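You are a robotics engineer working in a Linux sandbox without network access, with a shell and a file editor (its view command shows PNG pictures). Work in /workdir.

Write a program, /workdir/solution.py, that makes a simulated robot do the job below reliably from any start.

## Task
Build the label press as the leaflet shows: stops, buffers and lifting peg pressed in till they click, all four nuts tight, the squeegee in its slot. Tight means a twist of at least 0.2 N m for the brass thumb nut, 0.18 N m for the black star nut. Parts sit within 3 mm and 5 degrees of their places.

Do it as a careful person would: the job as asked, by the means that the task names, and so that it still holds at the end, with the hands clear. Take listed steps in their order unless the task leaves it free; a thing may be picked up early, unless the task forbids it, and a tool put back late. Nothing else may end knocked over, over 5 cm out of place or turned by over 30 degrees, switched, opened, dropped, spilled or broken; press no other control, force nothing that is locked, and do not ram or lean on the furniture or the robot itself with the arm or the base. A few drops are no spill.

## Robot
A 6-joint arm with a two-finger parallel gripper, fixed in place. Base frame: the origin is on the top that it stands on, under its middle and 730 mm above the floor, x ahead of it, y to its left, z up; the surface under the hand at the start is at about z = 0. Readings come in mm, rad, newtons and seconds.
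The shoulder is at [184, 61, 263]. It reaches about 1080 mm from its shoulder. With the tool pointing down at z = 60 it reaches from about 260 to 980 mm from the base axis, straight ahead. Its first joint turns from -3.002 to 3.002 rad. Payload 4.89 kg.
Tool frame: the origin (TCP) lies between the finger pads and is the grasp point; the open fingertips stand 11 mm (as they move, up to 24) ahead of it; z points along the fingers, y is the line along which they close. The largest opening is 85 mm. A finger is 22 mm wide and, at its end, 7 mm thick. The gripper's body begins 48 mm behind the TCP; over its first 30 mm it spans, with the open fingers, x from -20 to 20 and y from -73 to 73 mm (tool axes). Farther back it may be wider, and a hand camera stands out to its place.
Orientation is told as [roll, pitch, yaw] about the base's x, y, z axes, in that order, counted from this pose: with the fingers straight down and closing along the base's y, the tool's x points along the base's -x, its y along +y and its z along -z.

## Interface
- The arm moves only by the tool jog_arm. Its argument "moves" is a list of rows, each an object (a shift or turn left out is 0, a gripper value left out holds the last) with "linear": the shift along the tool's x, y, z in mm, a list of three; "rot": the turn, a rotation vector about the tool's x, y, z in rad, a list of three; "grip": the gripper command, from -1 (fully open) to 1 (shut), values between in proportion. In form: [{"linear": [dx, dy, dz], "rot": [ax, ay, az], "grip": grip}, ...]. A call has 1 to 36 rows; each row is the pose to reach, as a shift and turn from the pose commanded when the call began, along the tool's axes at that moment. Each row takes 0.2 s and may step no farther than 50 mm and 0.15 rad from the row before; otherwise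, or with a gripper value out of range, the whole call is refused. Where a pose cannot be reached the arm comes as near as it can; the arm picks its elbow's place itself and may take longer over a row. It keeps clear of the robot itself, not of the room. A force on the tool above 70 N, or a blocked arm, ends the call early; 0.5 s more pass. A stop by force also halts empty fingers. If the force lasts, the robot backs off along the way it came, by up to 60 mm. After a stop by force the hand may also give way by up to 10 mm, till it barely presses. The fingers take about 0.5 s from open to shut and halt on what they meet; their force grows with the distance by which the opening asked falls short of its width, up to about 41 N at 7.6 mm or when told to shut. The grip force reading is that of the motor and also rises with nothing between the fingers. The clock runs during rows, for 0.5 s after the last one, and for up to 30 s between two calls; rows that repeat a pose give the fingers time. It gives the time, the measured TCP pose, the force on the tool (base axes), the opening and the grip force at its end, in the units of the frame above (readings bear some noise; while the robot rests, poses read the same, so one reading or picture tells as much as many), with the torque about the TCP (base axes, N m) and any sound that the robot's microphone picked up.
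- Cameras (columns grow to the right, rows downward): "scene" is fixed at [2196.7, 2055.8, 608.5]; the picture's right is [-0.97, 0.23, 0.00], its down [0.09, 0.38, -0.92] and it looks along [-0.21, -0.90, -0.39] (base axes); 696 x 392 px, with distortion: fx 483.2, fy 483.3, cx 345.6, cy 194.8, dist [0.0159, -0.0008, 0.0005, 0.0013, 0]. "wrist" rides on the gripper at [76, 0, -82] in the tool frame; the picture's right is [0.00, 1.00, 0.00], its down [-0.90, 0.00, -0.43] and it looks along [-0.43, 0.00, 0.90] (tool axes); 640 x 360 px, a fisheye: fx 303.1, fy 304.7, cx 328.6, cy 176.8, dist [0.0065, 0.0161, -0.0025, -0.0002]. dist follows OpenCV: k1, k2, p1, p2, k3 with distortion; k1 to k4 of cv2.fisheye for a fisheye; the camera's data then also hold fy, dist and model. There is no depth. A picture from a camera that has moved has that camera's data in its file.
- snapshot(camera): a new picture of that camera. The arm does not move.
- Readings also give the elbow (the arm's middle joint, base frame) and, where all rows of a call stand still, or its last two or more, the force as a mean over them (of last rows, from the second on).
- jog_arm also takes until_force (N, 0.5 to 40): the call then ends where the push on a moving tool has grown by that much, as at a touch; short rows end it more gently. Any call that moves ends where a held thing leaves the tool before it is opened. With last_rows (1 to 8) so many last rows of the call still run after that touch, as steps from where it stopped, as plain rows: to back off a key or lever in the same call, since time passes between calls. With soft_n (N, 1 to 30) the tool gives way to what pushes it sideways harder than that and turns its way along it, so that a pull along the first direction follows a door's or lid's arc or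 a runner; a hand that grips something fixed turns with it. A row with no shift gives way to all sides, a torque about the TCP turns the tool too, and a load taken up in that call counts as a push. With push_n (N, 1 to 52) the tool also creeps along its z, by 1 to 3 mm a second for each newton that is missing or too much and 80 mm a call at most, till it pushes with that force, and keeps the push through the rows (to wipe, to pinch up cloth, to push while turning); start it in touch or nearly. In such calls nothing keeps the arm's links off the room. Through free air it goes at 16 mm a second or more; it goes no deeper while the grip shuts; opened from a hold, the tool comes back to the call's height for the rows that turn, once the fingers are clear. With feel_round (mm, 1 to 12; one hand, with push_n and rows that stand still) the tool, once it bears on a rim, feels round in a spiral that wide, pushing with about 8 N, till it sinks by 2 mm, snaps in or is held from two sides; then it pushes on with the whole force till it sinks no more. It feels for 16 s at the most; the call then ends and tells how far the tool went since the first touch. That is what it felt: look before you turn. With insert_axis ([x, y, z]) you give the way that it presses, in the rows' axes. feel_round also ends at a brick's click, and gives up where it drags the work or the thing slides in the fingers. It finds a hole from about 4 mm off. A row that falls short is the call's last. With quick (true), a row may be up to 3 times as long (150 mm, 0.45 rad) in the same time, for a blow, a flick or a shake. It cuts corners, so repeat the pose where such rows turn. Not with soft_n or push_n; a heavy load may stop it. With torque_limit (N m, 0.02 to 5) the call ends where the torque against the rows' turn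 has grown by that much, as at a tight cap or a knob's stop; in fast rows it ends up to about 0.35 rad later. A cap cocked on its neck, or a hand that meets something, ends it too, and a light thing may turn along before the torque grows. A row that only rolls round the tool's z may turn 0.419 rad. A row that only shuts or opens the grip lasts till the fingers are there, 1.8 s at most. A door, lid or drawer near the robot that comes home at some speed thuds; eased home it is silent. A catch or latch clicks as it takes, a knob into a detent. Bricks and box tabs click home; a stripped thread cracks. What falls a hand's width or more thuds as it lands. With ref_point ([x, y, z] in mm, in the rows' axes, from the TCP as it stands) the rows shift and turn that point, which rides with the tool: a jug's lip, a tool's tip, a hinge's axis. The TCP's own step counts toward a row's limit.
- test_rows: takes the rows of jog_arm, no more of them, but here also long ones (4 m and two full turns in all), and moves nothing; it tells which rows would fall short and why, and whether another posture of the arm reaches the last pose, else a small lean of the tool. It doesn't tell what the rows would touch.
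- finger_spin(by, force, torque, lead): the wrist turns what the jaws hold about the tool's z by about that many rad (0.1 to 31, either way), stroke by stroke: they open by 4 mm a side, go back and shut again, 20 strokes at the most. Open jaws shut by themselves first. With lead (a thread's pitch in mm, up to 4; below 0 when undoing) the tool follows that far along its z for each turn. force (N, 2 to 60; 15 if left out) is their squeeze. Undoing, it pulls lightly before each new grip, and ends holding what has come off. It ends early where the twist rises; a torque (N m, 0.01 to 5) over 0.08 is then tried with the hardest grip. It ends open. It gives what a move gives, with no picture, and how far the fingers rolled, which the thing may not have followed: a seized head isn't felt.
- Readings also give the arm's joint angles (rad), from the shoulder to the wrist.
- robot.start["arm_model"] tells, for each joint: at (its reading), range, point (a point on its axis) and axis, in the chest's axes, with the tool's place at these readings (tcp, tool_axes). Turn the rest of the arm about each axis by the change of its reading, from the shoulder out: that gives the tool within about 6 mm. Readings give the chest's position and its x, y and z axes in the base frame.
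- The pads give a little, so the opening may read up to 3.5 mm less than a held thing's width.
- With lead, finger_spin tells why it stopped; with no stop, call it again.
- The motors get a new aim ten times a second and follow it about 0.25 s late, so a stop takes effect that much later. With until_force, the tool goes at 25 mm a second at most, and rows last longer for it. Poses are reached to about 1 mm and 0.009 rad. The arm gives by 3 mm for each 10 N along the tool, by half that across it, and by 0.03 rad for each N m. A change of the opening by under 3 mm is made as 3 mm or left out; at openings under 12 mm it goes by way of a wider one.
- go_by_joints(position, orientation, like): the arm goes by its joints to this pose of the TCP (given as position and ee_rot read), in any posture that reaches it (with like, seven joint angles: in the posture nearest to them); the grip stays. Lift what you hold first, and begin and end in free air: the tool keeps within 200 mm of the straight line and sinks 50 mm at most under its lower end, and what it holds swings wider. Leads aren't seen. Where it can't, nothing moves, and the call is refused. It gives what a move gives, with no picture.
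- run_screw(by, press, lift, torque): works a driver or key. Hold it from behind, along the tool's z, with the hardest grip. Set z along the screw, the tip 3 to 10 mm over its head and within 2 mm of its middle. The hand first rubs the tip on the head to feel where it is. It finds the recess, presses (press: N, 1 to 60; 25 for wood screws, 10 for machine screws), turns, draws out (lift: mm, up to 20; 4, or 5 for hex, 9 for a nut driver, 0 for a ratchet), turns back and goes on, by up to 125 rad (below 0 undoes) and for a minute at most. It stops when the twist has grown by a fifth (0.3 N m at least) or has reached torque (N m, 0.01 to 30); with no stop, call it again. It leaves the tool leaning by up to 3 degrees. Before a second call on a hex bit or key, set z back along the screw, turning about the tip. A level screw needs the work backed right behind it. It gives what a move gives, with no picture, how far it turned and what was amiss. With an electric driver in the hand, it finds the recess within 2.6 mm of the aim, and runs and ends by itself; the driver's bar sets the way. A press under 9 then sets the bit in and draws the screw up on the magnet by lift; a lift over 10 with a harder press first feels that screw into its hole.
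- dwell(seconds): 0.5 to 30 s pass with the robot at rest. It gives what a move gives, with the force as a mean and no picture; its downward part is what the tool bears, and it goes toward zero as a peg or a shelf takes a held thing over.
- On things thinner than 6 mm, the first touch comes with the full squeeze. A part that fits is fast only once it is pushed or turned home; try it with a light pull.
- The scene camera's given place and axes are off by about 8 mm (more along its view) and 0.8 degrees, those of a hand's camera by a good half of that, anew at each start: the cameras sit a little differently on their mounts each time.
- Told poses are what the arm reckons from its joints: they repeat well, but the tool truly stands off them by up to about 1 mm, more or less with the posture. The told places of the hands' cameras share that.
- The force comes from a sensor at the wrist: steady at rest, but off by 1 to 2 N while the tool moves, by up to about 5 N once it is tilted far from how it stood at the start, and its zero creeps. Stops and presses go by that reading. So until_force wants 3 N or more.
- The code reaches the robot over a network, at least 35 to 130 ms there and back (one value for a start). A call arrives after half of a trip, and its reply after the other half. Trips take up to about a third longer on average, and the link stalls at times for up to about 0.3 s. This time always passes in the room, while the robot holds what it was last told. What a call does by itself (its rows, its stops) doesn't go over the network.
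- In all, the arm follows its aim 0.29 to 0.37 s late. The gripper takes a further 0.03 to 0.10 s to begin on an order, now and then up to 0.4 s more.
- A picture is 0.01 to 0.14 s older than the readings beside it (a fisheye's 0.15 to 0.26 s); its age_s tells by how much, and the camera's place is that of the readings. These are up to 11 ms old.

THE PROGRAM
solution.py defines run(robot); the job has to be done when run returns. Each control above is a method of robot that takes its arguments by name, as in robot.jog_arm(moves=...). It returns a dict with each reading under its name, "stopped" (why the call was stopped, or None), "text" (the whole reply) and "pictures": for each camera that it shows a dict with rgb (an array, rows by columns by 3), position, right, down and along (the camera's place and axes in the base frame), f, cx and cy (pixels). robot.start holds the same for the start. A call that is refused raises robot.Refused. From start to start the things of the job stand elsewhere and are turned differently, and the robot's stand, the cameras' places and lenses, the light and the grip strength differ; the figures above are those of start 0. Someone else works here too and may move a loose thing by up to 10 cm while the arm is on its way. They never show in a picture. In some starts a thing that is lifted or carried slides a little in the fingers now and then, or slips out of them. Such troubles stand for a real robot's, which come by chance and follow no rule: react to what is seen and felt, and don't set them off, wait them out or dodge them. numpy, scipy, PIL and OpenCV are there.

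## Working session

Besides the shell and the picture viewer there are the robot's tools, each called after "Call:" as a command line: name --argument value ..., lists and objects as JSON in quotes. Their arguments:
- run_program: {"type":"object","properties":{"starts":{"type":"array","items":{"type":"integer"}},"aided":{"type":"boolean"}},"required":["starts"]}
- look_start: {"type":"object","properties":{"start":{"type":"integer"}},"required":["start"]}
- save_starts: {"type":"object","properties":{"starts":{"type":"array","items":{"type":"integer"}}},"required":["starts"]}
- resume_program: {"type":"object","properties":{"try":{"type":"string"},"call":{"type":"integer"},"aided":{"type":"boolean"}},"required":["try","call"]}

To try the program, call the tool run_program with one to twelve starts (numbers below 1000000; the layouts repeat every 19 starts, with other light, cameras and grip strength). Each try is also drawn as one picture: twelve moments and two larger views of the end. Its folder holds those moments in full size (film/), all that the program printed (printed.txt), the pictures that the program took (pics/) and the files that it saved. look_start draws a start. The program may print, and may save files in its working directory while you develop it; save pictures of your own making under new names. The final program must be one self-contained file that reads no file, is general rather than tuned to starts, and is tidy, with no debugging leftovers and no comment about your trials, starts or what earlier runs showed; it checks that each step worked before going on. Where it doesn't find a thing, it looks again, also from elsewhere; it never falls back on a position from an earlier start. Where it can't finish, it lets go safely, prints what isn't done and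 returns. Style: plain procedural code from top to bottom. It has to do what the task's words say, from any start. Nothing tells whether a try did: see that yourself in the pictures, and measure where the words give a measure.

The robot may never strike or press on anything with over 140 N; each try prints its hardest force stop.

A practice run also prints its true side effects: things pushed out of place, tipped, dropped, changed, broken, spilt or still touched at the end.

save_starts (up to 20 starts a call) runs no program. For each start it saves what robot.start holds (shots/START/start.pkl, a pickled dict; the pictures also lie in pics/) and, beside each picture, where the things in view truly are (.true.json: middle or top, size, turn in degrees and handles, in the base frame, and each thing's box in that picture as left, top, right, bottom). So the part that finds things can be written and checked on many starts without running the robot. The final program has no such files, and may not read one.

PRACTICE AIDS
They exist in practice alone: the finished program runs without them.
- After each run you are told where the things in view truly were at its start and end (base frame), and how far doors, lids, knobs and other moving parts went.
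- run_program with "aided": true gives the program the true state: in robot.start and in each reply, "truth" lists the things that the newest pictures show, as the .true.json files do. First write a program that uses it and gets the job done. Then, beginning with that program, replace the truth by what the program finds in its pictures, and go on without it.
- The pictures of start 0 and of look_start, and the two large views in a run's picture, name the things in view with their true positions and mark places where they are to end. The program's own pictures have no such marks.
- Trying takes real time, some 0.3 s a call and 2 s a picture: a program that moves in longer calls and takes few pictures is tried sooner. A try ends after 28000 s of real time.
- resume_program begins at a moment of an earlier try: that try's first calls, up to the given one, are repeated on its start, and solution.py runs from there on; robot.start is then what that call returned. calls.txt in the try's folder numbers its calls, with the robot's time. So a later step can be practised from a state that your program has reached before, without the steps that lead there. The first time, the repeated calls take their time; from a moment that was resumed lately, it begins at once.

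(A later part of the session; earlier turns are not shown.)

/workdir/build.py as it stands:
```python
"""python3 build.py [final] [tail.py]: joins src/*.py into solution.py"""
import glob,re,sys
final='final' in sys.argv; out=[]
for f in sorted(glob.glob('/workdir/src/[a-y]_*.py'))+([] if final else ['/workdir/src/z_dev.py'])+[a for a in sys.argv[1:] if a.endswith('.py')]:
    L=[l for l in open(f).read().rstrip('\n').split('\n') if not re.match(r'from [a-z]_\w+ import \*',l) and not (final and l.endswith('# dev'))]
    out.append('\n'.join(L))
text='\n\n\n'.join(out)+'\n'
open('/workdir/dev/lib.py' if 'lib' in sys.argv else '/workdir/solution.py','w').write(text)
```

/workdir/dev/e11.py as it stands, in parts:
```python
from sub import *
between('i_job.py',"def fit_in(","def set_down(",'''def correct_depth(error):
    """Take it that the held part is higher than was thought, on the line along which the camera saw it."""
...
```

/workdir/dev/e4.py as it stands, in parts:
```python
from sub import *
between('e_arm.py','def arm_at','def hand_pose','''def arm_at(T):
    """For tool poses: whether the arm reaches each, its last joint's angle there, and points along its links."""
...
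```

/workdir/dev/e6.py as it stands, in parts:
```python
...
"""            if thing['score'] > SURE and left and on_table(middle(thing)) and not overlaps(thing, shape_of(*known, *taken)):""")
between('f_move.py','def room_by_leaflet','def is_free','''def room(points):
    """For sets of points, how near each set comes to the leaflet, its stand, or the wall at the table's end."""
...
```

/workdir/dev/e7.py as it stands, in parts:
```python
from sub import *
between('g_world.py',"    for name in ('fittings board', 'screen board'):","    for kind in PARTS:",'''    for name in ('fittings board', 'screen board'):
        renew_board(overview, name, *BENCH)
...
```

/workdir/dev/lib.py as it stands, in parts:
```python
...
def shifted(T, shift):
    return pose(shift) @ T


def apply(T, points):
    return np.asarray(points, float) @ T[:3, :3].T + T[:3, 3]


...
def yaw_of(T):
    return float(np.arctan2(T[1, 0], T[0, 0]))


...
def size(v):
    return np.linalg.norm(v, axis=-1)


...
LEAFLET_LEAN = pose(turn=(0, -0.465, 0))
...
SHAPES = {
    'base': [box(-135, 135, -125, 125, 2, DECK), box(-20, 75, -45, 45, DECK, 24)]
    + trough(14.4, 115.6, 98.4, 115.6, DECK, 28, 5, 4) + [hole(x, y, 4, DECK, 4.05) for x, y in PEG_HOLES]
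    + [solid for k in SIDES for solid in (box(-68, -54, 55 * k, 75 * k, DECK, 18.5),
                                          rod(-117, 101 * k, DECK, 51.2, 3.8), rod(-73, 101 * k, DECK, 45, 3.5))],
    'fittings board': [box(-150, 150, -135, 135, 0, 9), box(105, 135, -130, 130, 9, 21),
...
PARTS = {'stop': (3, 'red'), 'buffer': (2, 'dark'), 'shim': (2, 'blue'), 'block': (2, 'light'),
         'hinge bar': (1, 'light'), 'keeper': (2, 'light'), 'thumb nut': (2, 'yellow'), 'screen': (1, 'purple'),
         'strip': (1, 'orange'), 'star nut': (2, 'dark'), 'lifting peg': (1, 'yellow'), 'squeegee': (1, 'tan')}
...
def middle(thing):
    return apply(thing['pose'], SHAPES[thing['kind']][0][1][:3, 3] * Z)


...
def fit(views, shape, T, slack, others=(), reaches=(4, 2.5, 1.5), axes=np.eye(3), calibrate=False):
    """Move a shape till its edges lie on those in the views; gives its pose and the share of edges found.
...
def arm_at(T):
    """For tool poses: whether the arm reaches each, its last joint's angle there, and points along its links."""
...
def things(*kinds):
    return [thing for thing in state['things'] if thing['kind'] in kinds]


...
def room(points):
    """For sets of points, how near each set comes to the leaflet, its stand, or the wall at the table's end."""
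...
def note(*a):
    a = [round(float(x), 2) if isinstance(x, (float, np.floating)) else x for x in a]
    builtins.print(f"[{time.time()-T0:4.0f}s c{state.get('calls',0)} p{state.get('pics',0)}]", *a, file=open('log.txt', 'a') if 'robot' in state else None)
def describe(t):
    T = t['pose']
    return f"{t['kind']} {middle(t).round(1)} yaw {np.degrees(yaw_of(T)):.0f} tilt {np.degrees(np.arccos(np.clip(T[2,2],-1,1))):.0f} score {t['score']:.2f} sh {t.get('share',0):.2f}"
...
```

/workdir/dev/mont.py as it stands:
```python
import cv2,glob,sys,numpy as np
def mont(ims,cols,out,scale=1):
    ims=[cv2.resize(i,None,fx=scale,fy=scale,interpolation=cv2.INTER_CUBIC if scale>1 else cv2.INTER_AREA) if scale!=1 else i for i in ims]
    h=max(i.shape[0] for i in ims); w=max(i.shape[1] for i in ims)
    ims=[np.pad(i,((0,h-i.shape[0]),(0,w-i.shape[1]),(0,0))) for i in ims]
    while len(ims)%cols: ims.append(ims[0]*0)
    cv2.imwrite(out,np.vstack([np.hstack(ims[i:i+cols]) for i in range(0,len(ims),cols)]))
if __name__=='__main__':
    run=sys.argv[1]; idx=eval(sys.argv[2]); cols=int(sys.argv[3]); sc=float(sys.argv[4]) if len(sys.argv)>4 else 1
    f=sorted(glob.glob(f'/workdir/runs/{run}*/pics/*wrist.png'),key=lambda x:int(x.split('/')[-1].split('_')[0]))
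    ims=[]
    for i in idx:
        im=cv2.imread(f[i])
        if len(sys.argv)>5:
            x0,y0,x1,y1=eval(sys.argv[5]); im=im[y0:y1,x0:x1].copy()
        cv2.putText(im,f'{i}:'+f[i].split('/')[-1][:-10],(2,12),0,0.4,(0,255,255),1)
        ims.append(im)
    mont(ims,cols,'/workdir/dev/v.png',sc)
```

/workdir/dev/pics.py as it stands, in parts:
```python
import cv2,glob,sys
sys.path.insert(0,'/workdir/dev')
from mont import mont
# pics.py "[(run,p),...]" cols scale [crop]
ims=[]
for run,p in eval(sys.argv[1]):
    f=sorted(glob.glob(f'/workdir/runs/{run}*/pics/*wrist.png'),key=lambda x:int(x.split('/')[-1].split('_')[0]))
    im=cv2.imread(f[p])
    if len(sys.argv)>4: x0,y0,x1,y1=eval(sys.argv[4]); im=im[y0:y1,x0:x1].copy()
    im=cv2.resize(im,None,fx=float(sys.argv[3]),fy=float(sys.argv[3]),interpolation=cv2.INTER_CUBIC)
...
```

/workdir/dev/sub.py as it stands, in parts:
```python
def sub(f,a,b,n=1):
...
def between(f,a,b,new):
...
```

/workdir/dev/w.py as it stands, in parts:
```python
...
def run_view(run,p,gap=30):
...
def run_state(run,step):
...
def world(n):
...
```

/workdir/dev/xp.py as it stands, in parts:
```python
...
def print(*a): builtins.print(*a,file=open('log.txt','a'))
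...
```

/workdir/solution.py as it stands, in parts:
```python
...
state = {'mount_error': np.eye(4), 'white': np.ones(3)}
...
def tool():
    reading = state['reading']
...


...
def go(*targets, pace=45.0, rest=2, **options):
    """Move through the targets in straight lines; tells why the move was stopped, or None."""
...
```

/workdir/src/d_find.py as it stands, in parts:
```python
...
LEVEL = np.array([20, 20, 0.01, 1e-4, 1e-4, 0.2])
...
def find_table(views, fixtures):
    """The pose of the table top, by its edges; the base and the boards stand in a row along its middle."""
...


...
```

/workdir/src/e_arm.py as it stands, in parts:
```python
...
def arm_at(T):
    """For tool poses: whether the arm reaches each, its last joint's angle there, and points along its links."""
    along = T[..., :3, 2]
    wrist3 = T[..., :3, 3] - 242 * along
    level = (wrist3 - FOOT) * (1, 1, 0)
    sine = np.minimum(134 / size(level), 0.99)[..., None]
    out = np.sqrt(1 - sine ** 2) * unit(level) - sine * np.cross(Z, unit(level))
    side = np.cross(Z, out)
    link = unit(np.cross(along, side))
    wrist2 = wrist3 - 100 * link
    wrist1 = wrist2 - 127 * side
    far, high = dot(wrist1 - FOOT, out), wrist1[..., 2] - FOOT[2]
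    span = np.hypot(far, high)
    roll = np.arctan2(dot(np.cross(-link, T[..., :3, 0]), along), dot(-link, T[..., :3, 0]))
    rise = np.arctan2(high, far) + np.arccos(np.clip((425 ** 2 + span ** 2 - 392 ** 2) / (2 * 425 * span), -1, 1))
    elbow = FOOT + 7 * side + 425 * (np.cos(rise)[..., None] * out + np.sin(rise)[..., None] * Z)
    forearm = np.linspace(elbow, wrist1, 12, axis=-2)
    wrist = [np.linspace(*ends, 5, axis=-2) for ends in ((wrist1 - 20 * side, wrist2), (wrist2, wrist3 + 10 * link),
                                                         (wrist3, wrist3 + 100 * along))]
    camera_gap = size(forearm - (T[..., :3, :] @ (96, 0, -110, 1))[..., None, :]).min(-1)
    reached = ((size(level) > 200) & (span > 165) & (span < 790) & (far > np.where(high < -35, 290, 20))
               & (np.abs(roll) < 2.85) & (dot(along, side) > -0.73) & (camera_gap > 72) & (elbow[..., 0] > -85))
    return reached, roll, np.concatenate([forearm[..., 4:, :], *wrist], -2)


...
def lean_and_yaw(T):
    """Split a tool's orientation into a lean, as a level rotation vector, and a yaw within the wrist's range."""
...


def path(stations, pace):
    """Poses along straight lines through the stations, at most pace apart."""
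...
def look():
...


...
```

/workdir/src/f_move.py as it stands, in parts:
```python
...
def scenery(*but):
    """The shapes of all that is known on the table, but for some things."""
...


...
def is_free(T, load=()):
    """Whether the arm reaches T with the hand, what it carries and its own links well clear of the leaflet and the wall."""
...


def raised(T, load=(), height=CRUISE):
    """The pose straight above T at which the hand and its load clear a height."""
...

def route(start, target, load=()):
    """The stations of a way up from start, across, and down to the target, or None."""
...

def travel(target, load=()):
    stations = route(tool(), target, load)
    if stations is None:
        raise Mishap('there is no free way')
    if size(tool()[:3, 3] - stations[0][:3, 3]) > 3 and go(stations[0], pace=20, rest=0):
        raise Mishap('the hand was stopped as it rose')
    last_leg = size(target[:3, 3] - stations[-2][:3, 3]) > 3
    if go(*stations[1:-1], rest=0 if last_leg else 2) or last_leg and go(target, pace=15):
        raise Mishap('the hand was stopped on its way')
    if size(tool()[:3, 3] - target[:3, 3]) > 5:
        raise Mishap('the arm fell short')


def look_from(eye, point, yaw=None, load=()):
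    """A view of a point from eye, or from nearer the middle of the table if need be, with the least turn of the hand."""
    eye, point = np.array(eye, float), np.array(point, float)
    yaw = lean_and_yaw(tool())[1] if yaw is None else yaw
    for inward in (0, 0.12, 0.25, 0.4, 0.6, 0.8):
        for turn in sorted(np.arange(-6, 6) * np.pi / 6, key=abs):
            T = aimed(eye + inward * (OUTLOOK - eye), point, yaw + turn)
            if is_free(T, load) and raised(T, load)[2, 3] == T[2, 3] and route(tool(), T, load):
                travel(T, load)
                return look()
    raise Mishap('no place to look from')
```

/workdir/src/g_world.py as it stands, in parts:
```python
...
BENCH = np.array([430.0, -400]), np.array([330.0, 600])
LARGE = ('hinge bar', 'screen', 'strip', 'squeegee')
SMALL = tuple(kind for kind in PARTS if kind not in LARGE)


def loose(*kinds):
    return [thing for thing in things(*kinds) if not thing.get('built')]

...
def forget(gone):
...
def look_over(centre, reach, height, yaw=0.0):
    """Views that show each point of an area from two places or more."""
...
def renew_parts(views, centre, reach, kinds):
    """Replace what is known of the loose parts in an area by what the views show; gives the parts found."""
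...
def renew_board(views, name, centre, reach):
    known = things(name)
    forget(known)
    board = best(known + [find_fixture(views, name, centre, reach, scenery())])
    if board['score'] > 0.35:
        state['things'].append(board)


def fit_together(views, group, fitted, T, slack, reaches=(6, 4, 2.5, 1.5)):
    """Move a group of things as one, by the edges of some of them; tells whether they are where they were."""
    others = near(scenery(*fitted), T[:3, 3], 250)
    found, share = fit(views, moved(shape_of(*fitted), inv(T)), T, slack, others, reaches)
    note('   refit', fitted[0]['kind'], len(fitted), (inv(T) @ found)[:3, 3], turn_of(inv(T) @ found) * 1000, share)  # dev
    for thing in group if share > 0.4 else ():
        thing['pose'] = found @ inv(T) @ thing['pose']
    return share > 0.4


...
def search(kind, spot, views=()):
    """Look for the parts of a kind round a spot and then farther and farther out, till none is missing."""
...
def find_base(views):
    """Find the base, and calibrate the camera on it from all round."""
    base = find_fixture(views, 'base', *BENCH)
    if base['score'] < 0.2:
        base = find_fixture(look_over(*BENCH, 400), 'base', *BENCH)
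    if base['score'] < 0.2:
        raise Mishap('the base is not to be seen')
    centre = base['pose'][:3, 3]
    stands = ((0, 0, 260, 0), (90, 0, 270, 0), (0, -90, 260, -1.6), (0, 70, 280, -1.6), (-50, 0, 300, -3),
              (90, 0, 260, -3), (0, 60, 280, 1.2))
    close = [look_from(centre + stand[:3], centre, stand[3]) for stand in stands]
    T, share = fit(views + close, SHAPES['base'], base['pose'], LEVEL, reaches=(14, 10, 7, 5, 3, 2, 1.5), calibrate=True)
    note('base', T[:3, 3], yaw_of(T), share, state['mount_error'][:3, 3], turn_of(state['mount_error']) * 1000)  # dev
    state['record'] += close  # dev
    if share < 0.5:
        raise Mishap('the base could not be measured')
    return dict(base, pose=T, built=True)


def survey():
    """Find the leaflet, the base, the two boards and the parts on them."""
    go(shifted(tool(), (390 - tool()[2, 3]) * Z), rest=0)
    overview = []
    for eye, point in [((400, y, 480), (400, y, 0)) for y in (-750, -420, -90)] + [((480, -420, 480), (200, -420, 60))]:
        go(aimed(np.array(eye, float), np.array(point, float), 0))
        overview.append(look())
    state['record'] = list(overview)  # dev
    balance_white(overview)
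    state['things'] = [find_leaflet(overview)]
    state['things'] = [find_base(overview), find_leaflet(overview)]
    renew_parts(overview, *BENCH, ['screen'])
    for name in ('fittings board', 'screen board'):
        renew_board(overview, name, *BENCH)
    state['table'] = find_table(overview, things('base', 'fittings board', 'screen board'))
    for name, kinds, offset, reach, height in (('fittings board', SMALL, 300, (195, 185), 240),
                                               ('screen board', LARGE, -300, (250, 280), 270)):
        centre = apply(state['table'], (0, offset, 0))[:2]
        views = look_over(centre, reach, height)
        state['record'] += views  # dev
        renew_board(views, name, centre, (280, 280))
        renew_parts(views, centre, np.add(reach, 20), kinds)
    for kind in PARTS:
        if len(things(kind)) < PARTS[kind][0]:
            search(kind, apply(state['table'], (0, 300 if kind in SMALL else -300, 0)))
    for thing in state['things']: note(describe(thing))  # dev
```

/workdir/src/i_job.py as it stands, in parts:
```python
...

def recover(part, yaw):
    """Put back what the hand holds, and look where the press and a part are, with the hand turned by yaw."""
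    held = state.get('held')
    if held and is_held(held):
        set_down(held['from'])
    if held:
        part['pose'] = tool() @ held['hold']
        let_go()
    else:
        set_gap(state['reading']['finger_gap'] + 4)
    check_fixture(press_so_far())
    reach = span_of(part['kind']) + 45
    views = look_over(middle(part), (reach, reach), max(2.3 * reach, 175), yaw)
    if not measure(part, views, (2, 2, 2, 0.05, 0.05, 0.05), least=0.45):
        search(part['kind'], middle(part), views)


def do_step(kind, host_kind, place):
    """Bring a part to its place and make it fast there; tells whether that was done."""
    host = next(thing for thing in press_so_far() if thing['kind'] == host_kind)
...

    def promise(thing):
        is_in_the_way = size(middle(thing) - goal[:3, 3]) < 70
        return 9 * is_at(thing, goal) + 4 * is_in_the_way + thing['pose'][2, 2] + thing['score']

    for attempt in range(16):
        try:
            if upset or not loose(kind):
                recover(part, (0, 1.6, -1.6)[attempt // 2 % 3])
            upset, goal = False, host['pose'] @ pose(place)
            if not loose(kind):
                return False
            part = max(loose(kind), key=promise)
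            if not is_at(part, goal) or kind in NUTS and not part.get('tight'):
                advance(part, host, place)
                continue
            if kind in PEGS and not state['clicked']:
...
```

```bash
cd /workdir; cat > dev/t1.py <<'E'
from w import *
run_state('036_start78',2)
v=run_view('036_start78',72)
T=v['tool']; print(T)
L=things('leaflet')[0]; print(L['pose'],L['score'])
for dz in (0,-5,-10,-15,-20,-30):
    U=shifted(T,(0,0,dz)); r,roll,links=arm_at(U)
    print(U[:3,3],r,roll,room(links),links[:,2].min(), [round(float(room(l[None])),0) for l in links])
print(links)
print(apply(inv(L['pose']@LEAFLET_LEAN),links[:10]))
E
cd dev; python3 t1.py; ls ../runs/036_start78/pics | sed -n 140,150p
```

```text
[[   0.06   -0.99    0.11  434.96]
 [  -0.5    -0.12   -0.86 -352.62]
 [   0.86   -0.     -0.5    54.74]
 [   0.      0.      0.      1.  ]]
[[   1.     -0.03   -0.    225.14]
 [   0.03    1.      0.   -387.39]
 [   0.     -0.      1.      0.  ]
 [   0.      0.      0.      1.  ]] 0.7566187930102881
[ 434.96 -352.62   54.74] True -2.746076858513436 82.53784491903491 96.99641340705793 [234.0, 214.0, 194.0, 174.0, 155.0, 135.0, 115.0, 95.0, 83.0, 106.0, 130.0, 158.0, 189.0, 189.0, 204.0, 221.0, 239.0, 258.0, 251.0, 246.0, 242.0, 238.0, 234.0]
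[ 434.96 -352.62   49.74] True -2.746076858513436 80.29572942393033 91.99641340705793 [233.0, 213.0, 193.0, 173.0, 153.0, 133.0, 113.0, 93.0, 80.0, 103.0, 128.0, 156.0, 187.0, 187.0, 202.0, 219.0, 237.0, 255.0, 248.0, 243.0, 239.0, 236.0, 232.0]
[ 434.96 -352.62   44.74] True -2.746076858513436 78.05361392882573 86.99641340705793 [231.0, 211.0, 191.0, 171.0, 151.0, 131.0, 111.0, 91.0, 78.0, 101.0, 126.0, 154.0, 184.0, 184.0, 200.0, 216.0, 234.0, 253.0, 246.0, 241.0, 237.0, 233.0, 230.0]
[ 434.96 -352.62   39.74] True -2.746076858513436 75.81149843372114 81.99641340705793 [230.0, 210.0, 190.0, 170.0, 149.0, 129.0, 109.0, 88.0, 76.0, 99.0, 123.0, 152.0, 182.0, 182.0, 198.0, 214.0, 232.0, 251.0, 244.0, 239.0, 235.0, 231.0, 227.0]
[ 434.96 -352.62   34.74] True -2.746076858513436 73.56938293861654 76.99641340705793 [229.0, 209.0, 188.0, 168.0, 147.0, 127.0, 107.0, 86.0, 74.0, 97.0, 121.0, 150.0, 180.0, 180.0, 195.0, 212.0, 230.0, 249.0, 242.0, 237.0, 233.0, 229.0, 225.0]
[ 434.96 -352.62   24.74] True -2.746076858513436 69.08515194840736 66.99641340705793 [227.0, 206.0, 185.0, 164.0, 144.0, 123.0, 102.0, 82.0, 69.0, 92.0, 117.0, 145.0, 176.0, 176.0, 191.0, 208.0, 225.0, 244.0, 237.0, 232.0, 228.0, 224.0, 221.0]
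[[ 319.21 -235.09  309.92]
 [ 313.32 -229.52  275.22]
 [ 307.42 -223.96  240.51]
 [ 301.53 -218.4   205.81]
 [ 295.64 -212.84  171.11]
 [ 289.75 -207.28  136.4 ]
 [ 283.86 -201.72  101.7 ]
 [ 277.97 -196.16   67.  ]
 [ 264.24 -210.7    67.  ]
 [ 289.47 -183.98   67.  ]
 [ 314.7  -157.26   67.  ]
 [ 339.93 -130.53   67.  ]
 [ 365.16 -103.81   67.  ]
 [ 365.16 -103.81   67.  ]
 [ 377.22 -115.2    88.93]
 [ 389.29 -126.59  110.85]
 [ 401.35 -137.98  132.78]
 [ 413.42 -149.38  154.71]
 [ 409.03 -145.23  146.74]
 [ 411.71 -166.66  134.14]
 [ 414.39 -188.08  121.53]
 [ 417.07 -209.51  108.93]
 [ 419.75 -230.93   96.33]]
[[226.56 149.81 233.07]
 [205.87 155.52 204.63]
 [185.17 161.23 176.19]
 [164.47 166.94 147.74]
 [143.78 172.66 119.3 ]
 [123.08 178.37  90.86]
 [102.39 184.08  62.41]
 [ 81.69 189.79  33.97]
 [ 69.09 175.61  40.3 ]
 [ 92.25 201.67  28.68]]
262_wrist.png
264_wrist.json
264_wrist.png
266_wrist.json
266_wrist.png
270_wrist.json
270_wrist.png
278_wrist.json
278_wrist.png
290_wrist.json
290_wrist.png
```

```bash
cd /workdir; python3 dev/pics.py "[('036_start78',3),('036_start78',4),('036_start78',72),('036_start78',2)]" 2 0.9; cat runs/036_start78/pics/243_wrist.json 2>/dev/null | head -c 600; ls runs/036_start78/pics | grep -n "^24"
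```

```text
133:244_wrist.json
134:244_wrist.png
```

View /workdir/dev/v.png

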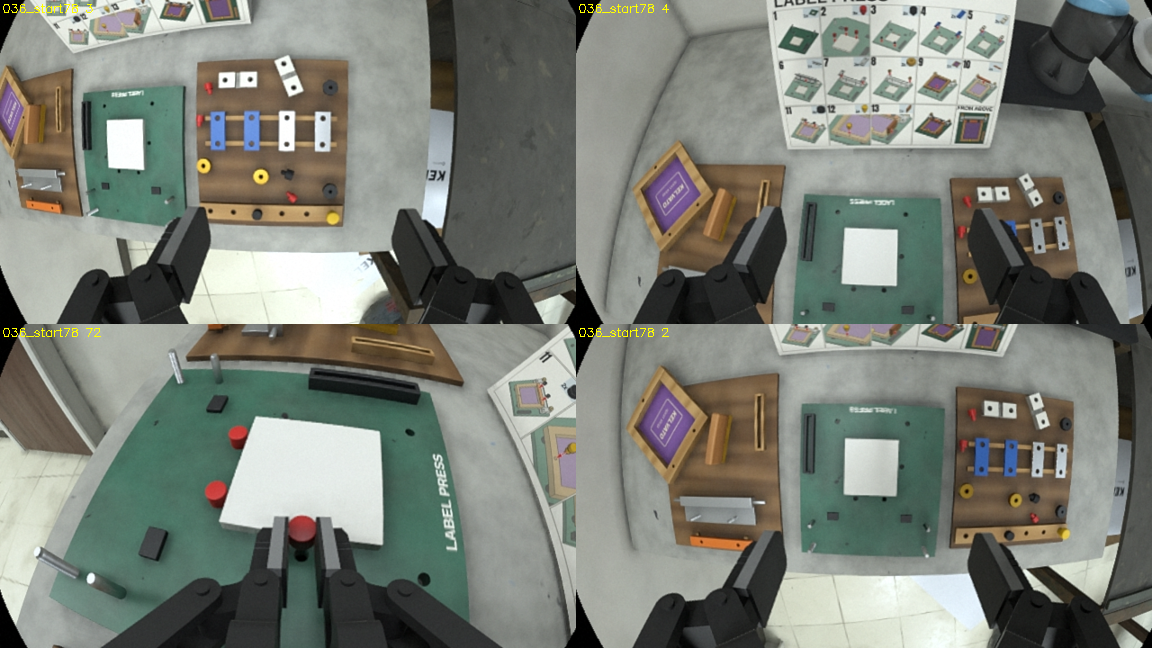

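```bash
cd /workdir; cp solution.py dev/solution_036.py; cat > dev/tl_block.py <<'E'
def run(robot):
    state.update(robot=robot, reading=robot.start, things=[])
    r = robot.start
    print({k: v for k, v in r.items() if k not in ('pictures', 'arm_model', 'text')})
    print(arm_at(tool())[2][7:9], arm_at(tool())[1])
    robot.snapshot(camera='scene')
    for dz in (10, -10, -3, -3, -3):
        print(dz, go(shifted(tool(), (0, 0, dz)), pace=3, until_force=10), tool()[:3, 3], state['reading']['contact_force'], state['reading'].get('elbow'), state['reading'].get('joint angles'))
    print(state['reading']['text'])
    robot.snapshot(camera='scene')
E
python3 build.py dev/tl_block.py
```

```text
(no output)
```

Call:
resume_program --try "036_start78" --call 243

```text
start 78: the program ran to its end; ended at 476 s after 7 calls; force stops 0; side effects: lp stop2 is still touched; picture: runs/037_start78/film.png
truly, at the start (base frame, mm): press base middle [467.0, -426.0, 26.0], turned -91.0 degrees; blue shim middle [417.0, -229.0, 20.0], turned 90.0 degrees; white bearing block middle [330.0, -194.0, 16.0], turned -180.0 degrees; keeper plate middle [417.0, -109.0, 21.0], turned 90.0 degrees; blue shim middle [417.0, -169.0, 20.0], turned 90.0 degrees; white bearing block middle [324.0, -107.0, 16.0], turned -67.0 degrees; keeper plate middle [417.0, -49.0, 21.0], turned 90.0 degrees; hinge bar middle [523.0, -728.0, 31.0], turned 91.0 degrees; label screen middle [346.0, -860.0, 18.0], turned -41.0 degrees; orange clamp strip middle [590.0, -727.0, 21.0], turned 91.0 degrees; small squeegee middle [387.0, -700.0, 38.0], turned -102.0 degrees; red lay stop middle [399.0, -264.0, 16.0], turned 172.0 degrees; red lay stop middle [343.0, -247.0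, 16.0], turned -163.0 degrees; black buffer middle [491.0, -109.0, 18.0], turned 70.0 degrees; brass thumb nut middle [478.0, -256.0, 17.0], turned 104.0 degrees; brass thumb nut middle [495.0, -153.0, 17.0], turned 82.0 degrees
truly, at the end (base frame, mm): press base middle [467.0, -426.0, 26.0], turned -91.0 degrees; blue shim middle [417.0, -229.0, 20.0], turned 90.0 degrees; keeper plate middle [417.0, -109.0, 21.0], turned 90.0 degrees; blue shim middle [417.0, -169.0, 20.0], turned 90.0 degrees; white bearing block middle [324.0, -107.0, 16.0], turned -67.0 degrees; keeper plate middle [417.0, -49.0, 21.0], turned 90.0 degrees; hinge bar middle [523.0, -728.0, 31.0], turned 91.0 degrees; label screen middle [346.0, -860.0, 18.0], turned -41.0 degrees; orange clamp strip middle [590.0, -727.0, 21.0], turned 91.0 degrees; small squeegee middle [387.0, -700.0, 38.0], turned -102.0 degrees; red lay stop middle [494.0, -452.0, 15.0], turned -17.0 degrees; red lay stop middle [496.0, -402.0, 15.0], turned -10.0 degrees; red lay stop middle [439.0, -374.0, 29.0], turned 124.0 degrees; brass thumb nut middle [495.0, -153.0, 17.0], turned 82.0 degrees; black star nut middle [343.0, -37.0, 17.0], turned -111.0 degrees; black star nut middle [520.0, -33.0, 17.0], turned 80.0 degrees
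{'stopped': None, 'time': 468.1, 'position': [435.1, -353.0, 54.1], 'ee_rot': [-0.005, 1.04, 1.691], 'contact_force': [-1.7, 0.0, 5.4], 'moment': [0.65, 0.0, 0.3], 'finger_gap': 13.5, 'grip_force': 41.4, 'joint angles': [-0.757, 1.028, 0.0, 2.295, 4.243, 2.152, -2.744], 'elbow': [328.9, -245.0, 482.9], 'chest position': [-0.2, -0.0, 263.0], 'chest axes': [[1.0, 0.0, 0.0], [0.0, 1.0, 0.0], [0.0, 0.0, 1.0]], 'taken': ''}
[[ 277.64 -196.57   96.94]
 [ 263.89 -211.09   96.94]] -2.745533628657232
10 None [ 435.5 -353.1   64.9] [-1.5, -1.2, 5.2] [324.1, -239.9, 494.0] [-0.757, 0.995, 0.0, 2.307, 4.224, 2.152, -2.744]
-10 None [ 435.4 -352.8   55.1] [-1.3, -0.7, 5.4] [329.2, -244.3, 484.0] [-0.757, 1.025, 0.0, 2.295, 4.241, 2.152, -2.744]
-3 None [ 435.4 -352.8   51.8] [-1.7, -0.3, 4.9] [330.9, -246.0, 480.1] [-0.757, 1.035, 0.0, 2.292, 4.246, 2.152, -2.744]
-3 None [ 435.5 -352.8   48.7] [-1.0, -0.5, 5.8] [332.1, -247.0, 476.0] [-0.757, 1.045, 0.0, 2.286, 4.253, 2.152, -2.744]
-3 None [ 435.5 -352.7   45.7] [-1.9, -0.5, 4.7] [332.9, -249.1, 472.8] [-0.757, 1.054, 0.0, 2.283, 4.257, 2.152, -2.744]
time: 476.2
position: [435.5, -352.7, 45.7]
ee_rot: [-0.005, 1.04, 1.689]
contact_force: [-1.9, -0.5, 4.7]
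mean force: [-1.83, -0.44, 4.62]
moment: [0.6, -0.06, 0.33]
finger_gap: 13.5
grip_force: 40.7
joint angles: [-0.757, 1.054, 0.0, 2.283, 4.257, 2.152, -2.744]
elbow: [332.9, -249.1, 472.8]
joints allow a turn about the tool's z of: [5.76, -0.175]
chest position: [-0.2, -0.0, 263.0]
chest axes: [[1.0, 0.0, 0.0], [0.0, 1.0, 0.0], [0.0, 0.0, 1.0]]
```

```bash
cd /workdir; cat > dev/tl_block.py <<'E'
def run(robot):
    state.update(robot=robot, reading=robot.start, things=[])
    go(shifted(tool(), (1.5, 1.5, -8)), pace=3)
    for dz in (-3, -2, -2, -2, -2, -2):
        robot.snapshot(camera='scene')
        s = go(shifted(tool(), (0, 0, dz)), pace=3, until_force=10)
        print(dz, s, tool()[:3, 3], state['reading']['contact_force'], arm_at(tool())[2][7])
        if s: break
E
python3 build.py dev/tl_block.py
```

```text
(no output)
```

Call:
resume_program --try "036_start78" --call 243

```text
start 78: the program ran to its end; ended at 473 s after 5 calls; force stops 0; side effects: lp stop2 is still touched; lp block1 is still touched; picture: runs/038_start78/film.png
truly, at the start (base frame, mm): press base middle [467.0, -426.0, 26.0], turned -91.0 degrees; blue shim middle [417.0, -229.0, 20.0], turned 90.0 degrees; white bearing block middle [330.0, -194.0, 16.0], turned -180.0 degrees; keeper plate middle [417.0, -109.0, 21.0], turned 90.0 degrees; blue shim middle [417.0, -169.0, 20.0], turned 90.0 degrees; white bearing block middle [324.0, -107.0, 16.0], turned -67.0 degrees; keeper plate middle [417.0, -49.0, 21.0], turned 90.0 degrees; hinge bar middle [523.0, -728.0, 31.0], turned 91.0 degrees; label screen middle [346.0, -860.0, 18.0], turned -41.0 degrees; orange clamp strip middle [590.0, -727.0, 21.0], turned 91.0 degrees; small squeegee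 middle [387.0, -700.0, 38.0], turned -102.0 degrees; red lay stop middle [399.0, -264.0, 16.0], turned 172.0 degrees; red lay stop middle [343.0, -247.0, 16.0], turned -163.0 degrees; black buffer middle [491.0, -109.0, 18.0], turned 70.0 degrees; brass thumb nut middle [478.0, -256.0, 17.0], turned 104.0 degrees; brass thumb nut middle [495.0, -153.0, 17.0], turned 82.0 degrees
truly, at the end (base frame, mm): press base middle [467.0, -426.0, 26.0], turned -91.0 degrees; blue shim middle [417.0, -229.0, 20.0], turned 90.0 degrees; keeper plate middle [417.0, -109.0, 21.0], turned 90.0 degrees; blue shim middle [417.0, -169.0, 20.0], turned 90.0 degrees; keeper plate middle [417.0, -49.0, 21.0], turned 90.0 degrees; hinge bar middle [523.0, -728.0, 31.0], turned 91.0 degrees; label screen middle [346.0, -860.0, 18.0], turned -41.0 degrees; orange clamp strip middle [590.0, -727.0, 21.0], turned 91.0 degrees; small squeegee middle [387.0, -700.0, 38.0], turned -102.0 degrees; red lay stop middle [494.0, -452.0, 15.0], turned -17.0 degrees; red lay stop middle [496.0, -402.0, 15.0], turned -10.0 degrees; red lay stop middle [440.0, -372.0, 25.0], turned 124.0 degrees; brass thumb nut middle [495.0, -153.0, 17.0], turned 82.0 degrees; black star nut middle [343.0, -37.0, 17.0], turned -111.0 degrees; black star nut middle [520.0, -33.0, 17.0], turned 80.0 degrees; fittings board middle [442.0, -139.0, 11.0], turned 90.0 degrees
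-3 None [ 436.5 -351.5   43.5] [-1.3, 0.0, 5.4] [ 279.21 -195.7    86.48]
-2 stopped in row 3: the arm was blocked; the commanded pose is now the measured one [ 436.8 -351.4   41.9] [-1.5, -0.2, 5.3] [ 279.92 -195.69   84.97]
```

```bash
cd /workdir; cp -r src src_bak3; cat > dev/ed.py <<'E'
import sys; sys.path.insert(0,'/workdir/dev')
from sub import *
sub('e_arm.py',"""    wrist = [np.linspace(*ends, 5, axis=-2) for ends in ((wrist1 - 20 * side, wrist2), (wrist2, wrist3 + 10 * link),
                                                         (wrist3, wrist3 + 100 * along))]
""","""    housings = (wrist1 - 20 * side, wrist2), (wrist2 - 28 * link, wrist3 + 10 * link), (wrist3 - 20 * along, wrist3 + 100 * along)
    wrist = [np.linspace(*ends, 5, axis=-2) for ends in housings]
""")
sub('f_move.py',"def travel(target, load=()):\n","def travel(target, load=(), tolerance=5):\n")
sub('f_move.py',"target[:3, 3]) > 5:","target[:3, 3]) > tolerance:")
sub('f_move.py',"def look_from(eye, point, yaw=None, load=()):","def look_from(eye, point, yaw):")
sub('f_move.py',"""    yaw = lean_and_yaw(tool())[1] if yaw is None else yaw
""","")
sub('f_move.py',"""            if is_free(T, load) and raised(T, load)[2, 3] == T[2, 3] and route(tool(), T, load):
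                travel(T, load)
""","""            if is_free(T) and raised(T)[2, 3] == T[2, 3] and route(tool(), T):
                travel(T, tolerance=150)
""")
sub('f_move.py',"with the least turn of the hand.","with the hand turned near a yaw.")
sub('g_world.py',"""SMALL = tuple(kind for kind in PARTS if kind not in LARGE)
""","""SMALL = tuple(kind for kind in PARTS if kind not in LARGE)

# For each board: the parts that it holds, its place along the table, and over what reach and from how high to look.
BOARDS = {'fittings board': (SMALL, 300, (195, 185), 240), 'screen board': (LARGE, -300, (250, 280), 270)}
""")
sub('g_world.py',"""    forget(known)
    board = best""","""    forget(known)
    for board in known:
        board['pose'], board['score'] = fit(views, SHAPES[name], board['pose'], LEVEL, scenery(), (6, 4, 2.5, 2))
    board = best""")
sub('g_world.py',"""def fit_together(""",'''def survey_board(name, yaw=0.0):
    """Look over a board, and find it and the parts on and round it."""
    kinds, offset, reach, height = BOARDS[name]
    centre = apply(state['table'], (0, offset, 0))[:2]
    views = look_over(centre, reach, height, yaw)
    renew_board(views, name, centre, (280, 280))
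    renew_parts(views, centre, np.add(reach, 20), kinds)
    for thing in things(name): note('  board', describe(thing))  # dev


def fit_together(''')
between('g_world.py',"    for name in ('fittings board', 'screen board'):\n        renew_board(overview","    for thing in state['things']: note","""    for name in BOARDS:
        renew_board(overview, name, *BENCH)
    state['table'] = find_table(overview, things('base', *BOARDS))
    for name in BOARDS:
        survey_board(name)
    for kinds, offset, _, _ in BOARDS.values():
        for kind in kinds:
            if len(things(kind)) < PARTS[kind][0]:
                search(kind, apply(state['table'], (0, offset, 0)))
""")
sub('g_world.py',"    state['record'] += close  # dev\n","")
sub('g_world.py',"    state['record'] = list(overview)  # dev\n","")
sub('i_job.py',"""def recover(part, yaw):
    \"\"\"Put back what the hand holds, and look where the press and a part are, with the hand turned by yaw.\"\"\"
    held = state.get('held')
""","""def recover(part, attempt):
    \"\"\"Put back what the hand holds and look where things are, from other sides and more widely as attempts mount up.\"\"\"
    held, yaw = state.get('held'), (0, 1.6, -1.6)[attempt // 2 % 3]
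""")
sub('i_job.py',"""        search(part['kind'], middle(part), views)

""","""        search(part['kind'], middle(part), views)
    if attempt % 4 == 3:
        survey_board(next(name for name in BOARDS if part['kind'] in BOARDS[name][0]), yaw)

""")
sub('i_job.py',"recover(part, (0, 1.6, -1.6)[attempt // 2 % 3])","recover(part, attempt)")
E
python3 dev/ed.py; grep -n "look_from(" src/*.py; cat dev/reg.py; cat dev/par.sh; ls runs/*/survey.pkl | wc -l
```

```text
src/f_move.py:67:def look_from(eye, point, yaw):
src/g_world.py:32:            views.append(look_from(eye, (x, centre[1] + 0.7 * j * reach[1], 20), yaw))
src/g_world.py:127:    close = [look_from(centre + stand[:3], centre, stand[3]) for stand in stands]
from w import *
for n in eval(sys.argv[1]):
    V=world(n); ref=[t for t in state['things'] if t['kind'] in PARTS]
    forget(ref); t=time.time()
    for kinds,off,reach,vs in ((SMALL,300,(195,185),V[11:17]),(LARGE,-300,(250,280),V[17:])):
        renew_parts(vs,apply(state['table'],(0,off,0))[:2],np.add(reach,20),kinds)
    got=loose(*PARTS); out=[]
    for r in ref:
        c=[g for g in got if g['kind']==r['kind']]
        g=min(c,key=lambda g:size(middle(g)-middle(r)),default=None)
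        if g is None: out.append('MISS '+describe(r)); continue
        d=size(middle(g)-middle(r)); a=np.degrees(np.arccos(np.clip(abs(g['pose'][:3,2]@r['pose'][:3,2]),0,1)))
        if d>1.5 or a>12: out.append(f'{d:.1f} {a:.0f} REF {describe(r)} GOT {describe(g)}')
    print(n,len(ref),len(got),round(time.time()-t),'low',sorted((round(float(g['score']),2),g['kind']) for g in got)[:2],*out,sep='\n   ' if 0 else ' | ',flush=True)
export OMP_NUM_THREADS=1 OPENBLAS_NUM_THREADS=1; cd /workdir/dev; python3 ../build.py lib; python3 $1 "${2:-range(19,29)}" nobuild > a.txt 2>&1 & python3 $1 "${3:-range(29,38)}" nobuild > b.txt 2>&1; wait; cat a.txt b.txt
27
```

```bash
cd /workdir; cat > dev/regb.py <<'E'
from w import *
for n in eval(sys.argv[1]):
    V=world(n); ref={t['kind']:t for t in things(*BOARDS)}
    forget(things(*BOARDS,*PARTS)); out=[]
    renew_parts(V[:4],*BENCH,['screen'])
    for name in BOARDS: renew_board(V[:4],name,*BENCH)
    for name,vs in zip(BOARDS,(V[11:17],V[17:])):
        s0=[round(t['score'],2) for t in things(name)]
        renew_board(vs,name,apply(state['table'],(0,BOARDS[name][1],0))[:2],(280,280))
        b=things(name)[0]; d=inv(ref[name]['pose'])@b['pose']
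        out.append(f"{name[:3]} {s0} -> {b['score']:.2f} d {size(d[:3,3]):.2f} {yaw_of(d):.3f}")
    print(n,*out,sep=' | ',flush=True)
E
bash dev/par.sh regb.py
```

```text
19 | fit [0.91] -> 0.75 d 0.57 0.001 | scr [0.68] -> 0.64 d 0.01 -0.000
20 | fit [0.83] -> 0.75 d 0.65 -0.001 | scr [0.65] -> 0.59 d 0.62 -0.004
21 | fit [0.79] -> 0.72 d 0.22 -0.000 | scr [0.83] -> 0.80 d 0.14 0.001
22 | fit [0.74] -> 0.62 d 0.32 0.001 | scr [0.6] -> 0.60 d 0.00 0.000
23 | fit [0.85] -> 0.75 d 0.11 0.000 | scr [0.67] -> 0.60 d 0.63 -0.001
24 | fit [0.79] -> 0.75 d 0.74 -0.001 | scr [0.63] -> 0.60 d 0.00 0.000
25 | fit [0.7] -> 0.52 d 0.42 -0.000 | scr [0.56] -> 0.52 d 0.56 -0.000
26 | fit [0.76] -> 0.70 d 0.76 -0.000 | scr [0.58] -> 0.58 d 0.00 -0.000
27 | fit [0.85] -> 0.76 d 0.56 -0.000 | scr [0.73] -> 0.79 d 0.00 0.000
28 | fit [0.8] -> 0.71 d 0.21 -0.000 | scr [0.62] -> 0.55 d 0.68 -0.002
29 | fit [0.84] -> 0.76 d 0.33 -0.000 | scr [0.67] -> 0.57 d 0.53 -0.000
30 | fit [0.73] -> 0.58 d 0.25 0.001 | scr [0.87] -> 0.74 d 0.09 -0.000
31 | fit [0.91] -> 0.81 d 0.37 0.000 | scr [0.83] -> 0.84 d 0.00 -0.000
32 | fit [0.83] -> 0.73 d 0.11 0.001 | scr [0.88] -> 0.76 d 0.31 0.001
33 | fit [0.78] -> 0.74 d 0.23 -0.001 | scr [0.87] -> 0.83 d 0.27 -0.000
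34 | fit [0.74] -> 0.61 d 0.89 0.001 | scr [0.66] -> 0.59 d 0.33 0.001
35 | fit [0.88] -> 0.81 d 0.23 -0.000 | scr [0.7] -> 0.61 d 0.41 0.000
36 | fit [0.75] -> 0.64 d 0.36 0.000 | scr [0.89] -> 0.89 d 0.08 -0.002
37 | fit [0.82] -> 0.69 d 0.30 0.000 | scr [0.67] -> 0.62 d 0.31 0.000
```

```bash
cd /workdir/dev; cat > t1.py <<'E'
from w import *
for run in ('036_start76','036_start77','036_start79'):
    run_state(run,0)
    old={t['kind']:t for t in things(*BOARDS)}
    V=[run_view(run,p,85) for p in range(1,27)]
    forget(things(*BOARDS,*PARTS))
    renew_parts(V[:4],*BENCH,['screen'])
    for name in BOARDS: renew_board(V[:4],name,*BENCH)
    print([describe(t) for t in things(*BOARDS)])
    for name,vs in zip(BOARDS,(V[11:17],V[17:])):
        t=time.time()
        renew_board(vs,name,apply(state['table'],(0,BOARDS[name][1],0))[:2],(280,280))
        print(describe(things(name)[0]),'| old',describe(old[name]),round(time.time()-t))
E
python3 t1.py; grep -c . ../runs/036_start76/log.txt; cd ..; python3 build.py
```

```text
['fittings board [441.3 -39.2   4.5] yaw 0 tilt 0 score 0.91 sh 0.00', 'screen board [ 438.9 -632.5    4.5] yaw 3 tilt 0 score 0.74 sh 0.00']
fittings board [441.2 -39.1   4.5] yaw 0 tilt 0 score 0.82 sh 0.00 | old fittings board [441.3 -39.2   4.5] yaw 0 tilt 0 score 0.91 sh 0.00 5
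screen board [ 439.  -632.8    4.5] yaw 3 tilt 0 score 0.70 sh 0.00 | old screen board [ 472.6 -630.8    4.5] yaw -177 tilt 0 score 0.48 sh 0.00 14
['fittings board [442.1 -88.2   4.5] yaw -0 tilt 0 score 0.89 sh 0.00', 'screen board [ 426.2 -694.8    4.5] yaw 5 tilt 0 score 0.74 sh 0.00']
fittings board [442.2 -88.4   4.5] yaw 0 tilt 0 score 0.77 sh 0.00 | old fittings board [442.1 -88.2   4.5] yaw -0 tilt 0 score 0.89 sh 0.00 4
screen board [ 425.9 -694.7    4.5] yaw 5 tilt 0 score 0.61 sh 0.00 | old screen board [ 426.2 -694.8    4.5] yaw 5 tilt 0 score 0.74 sh 0.00 32
['fittings board [ 440.9 -139.     4.5] yaw -0 tilt 0 score 0.77 sh 0.00', 'screen board [ 441.1 -739.2    4.5] yaw 0 tilt 0 score 0.66 sh 0.00']
fittings board [ 441.1 -139.     4.5] yaw 0 tilt 0 score 0.62 sh 0.00 | old fittings board [ 440.9 -139.     4.5] yaw -0 tilt 0 score 0.77 sh 0.00 31
screen board [ 441.  -738.8    4.5] yaw -0 tilt 0 score 0.57 sh 0.00 | old screen board [ 441.1 -739.3    4.5] yaw 0 tilt 0 score 0.66 sh 0.00 30
485
```

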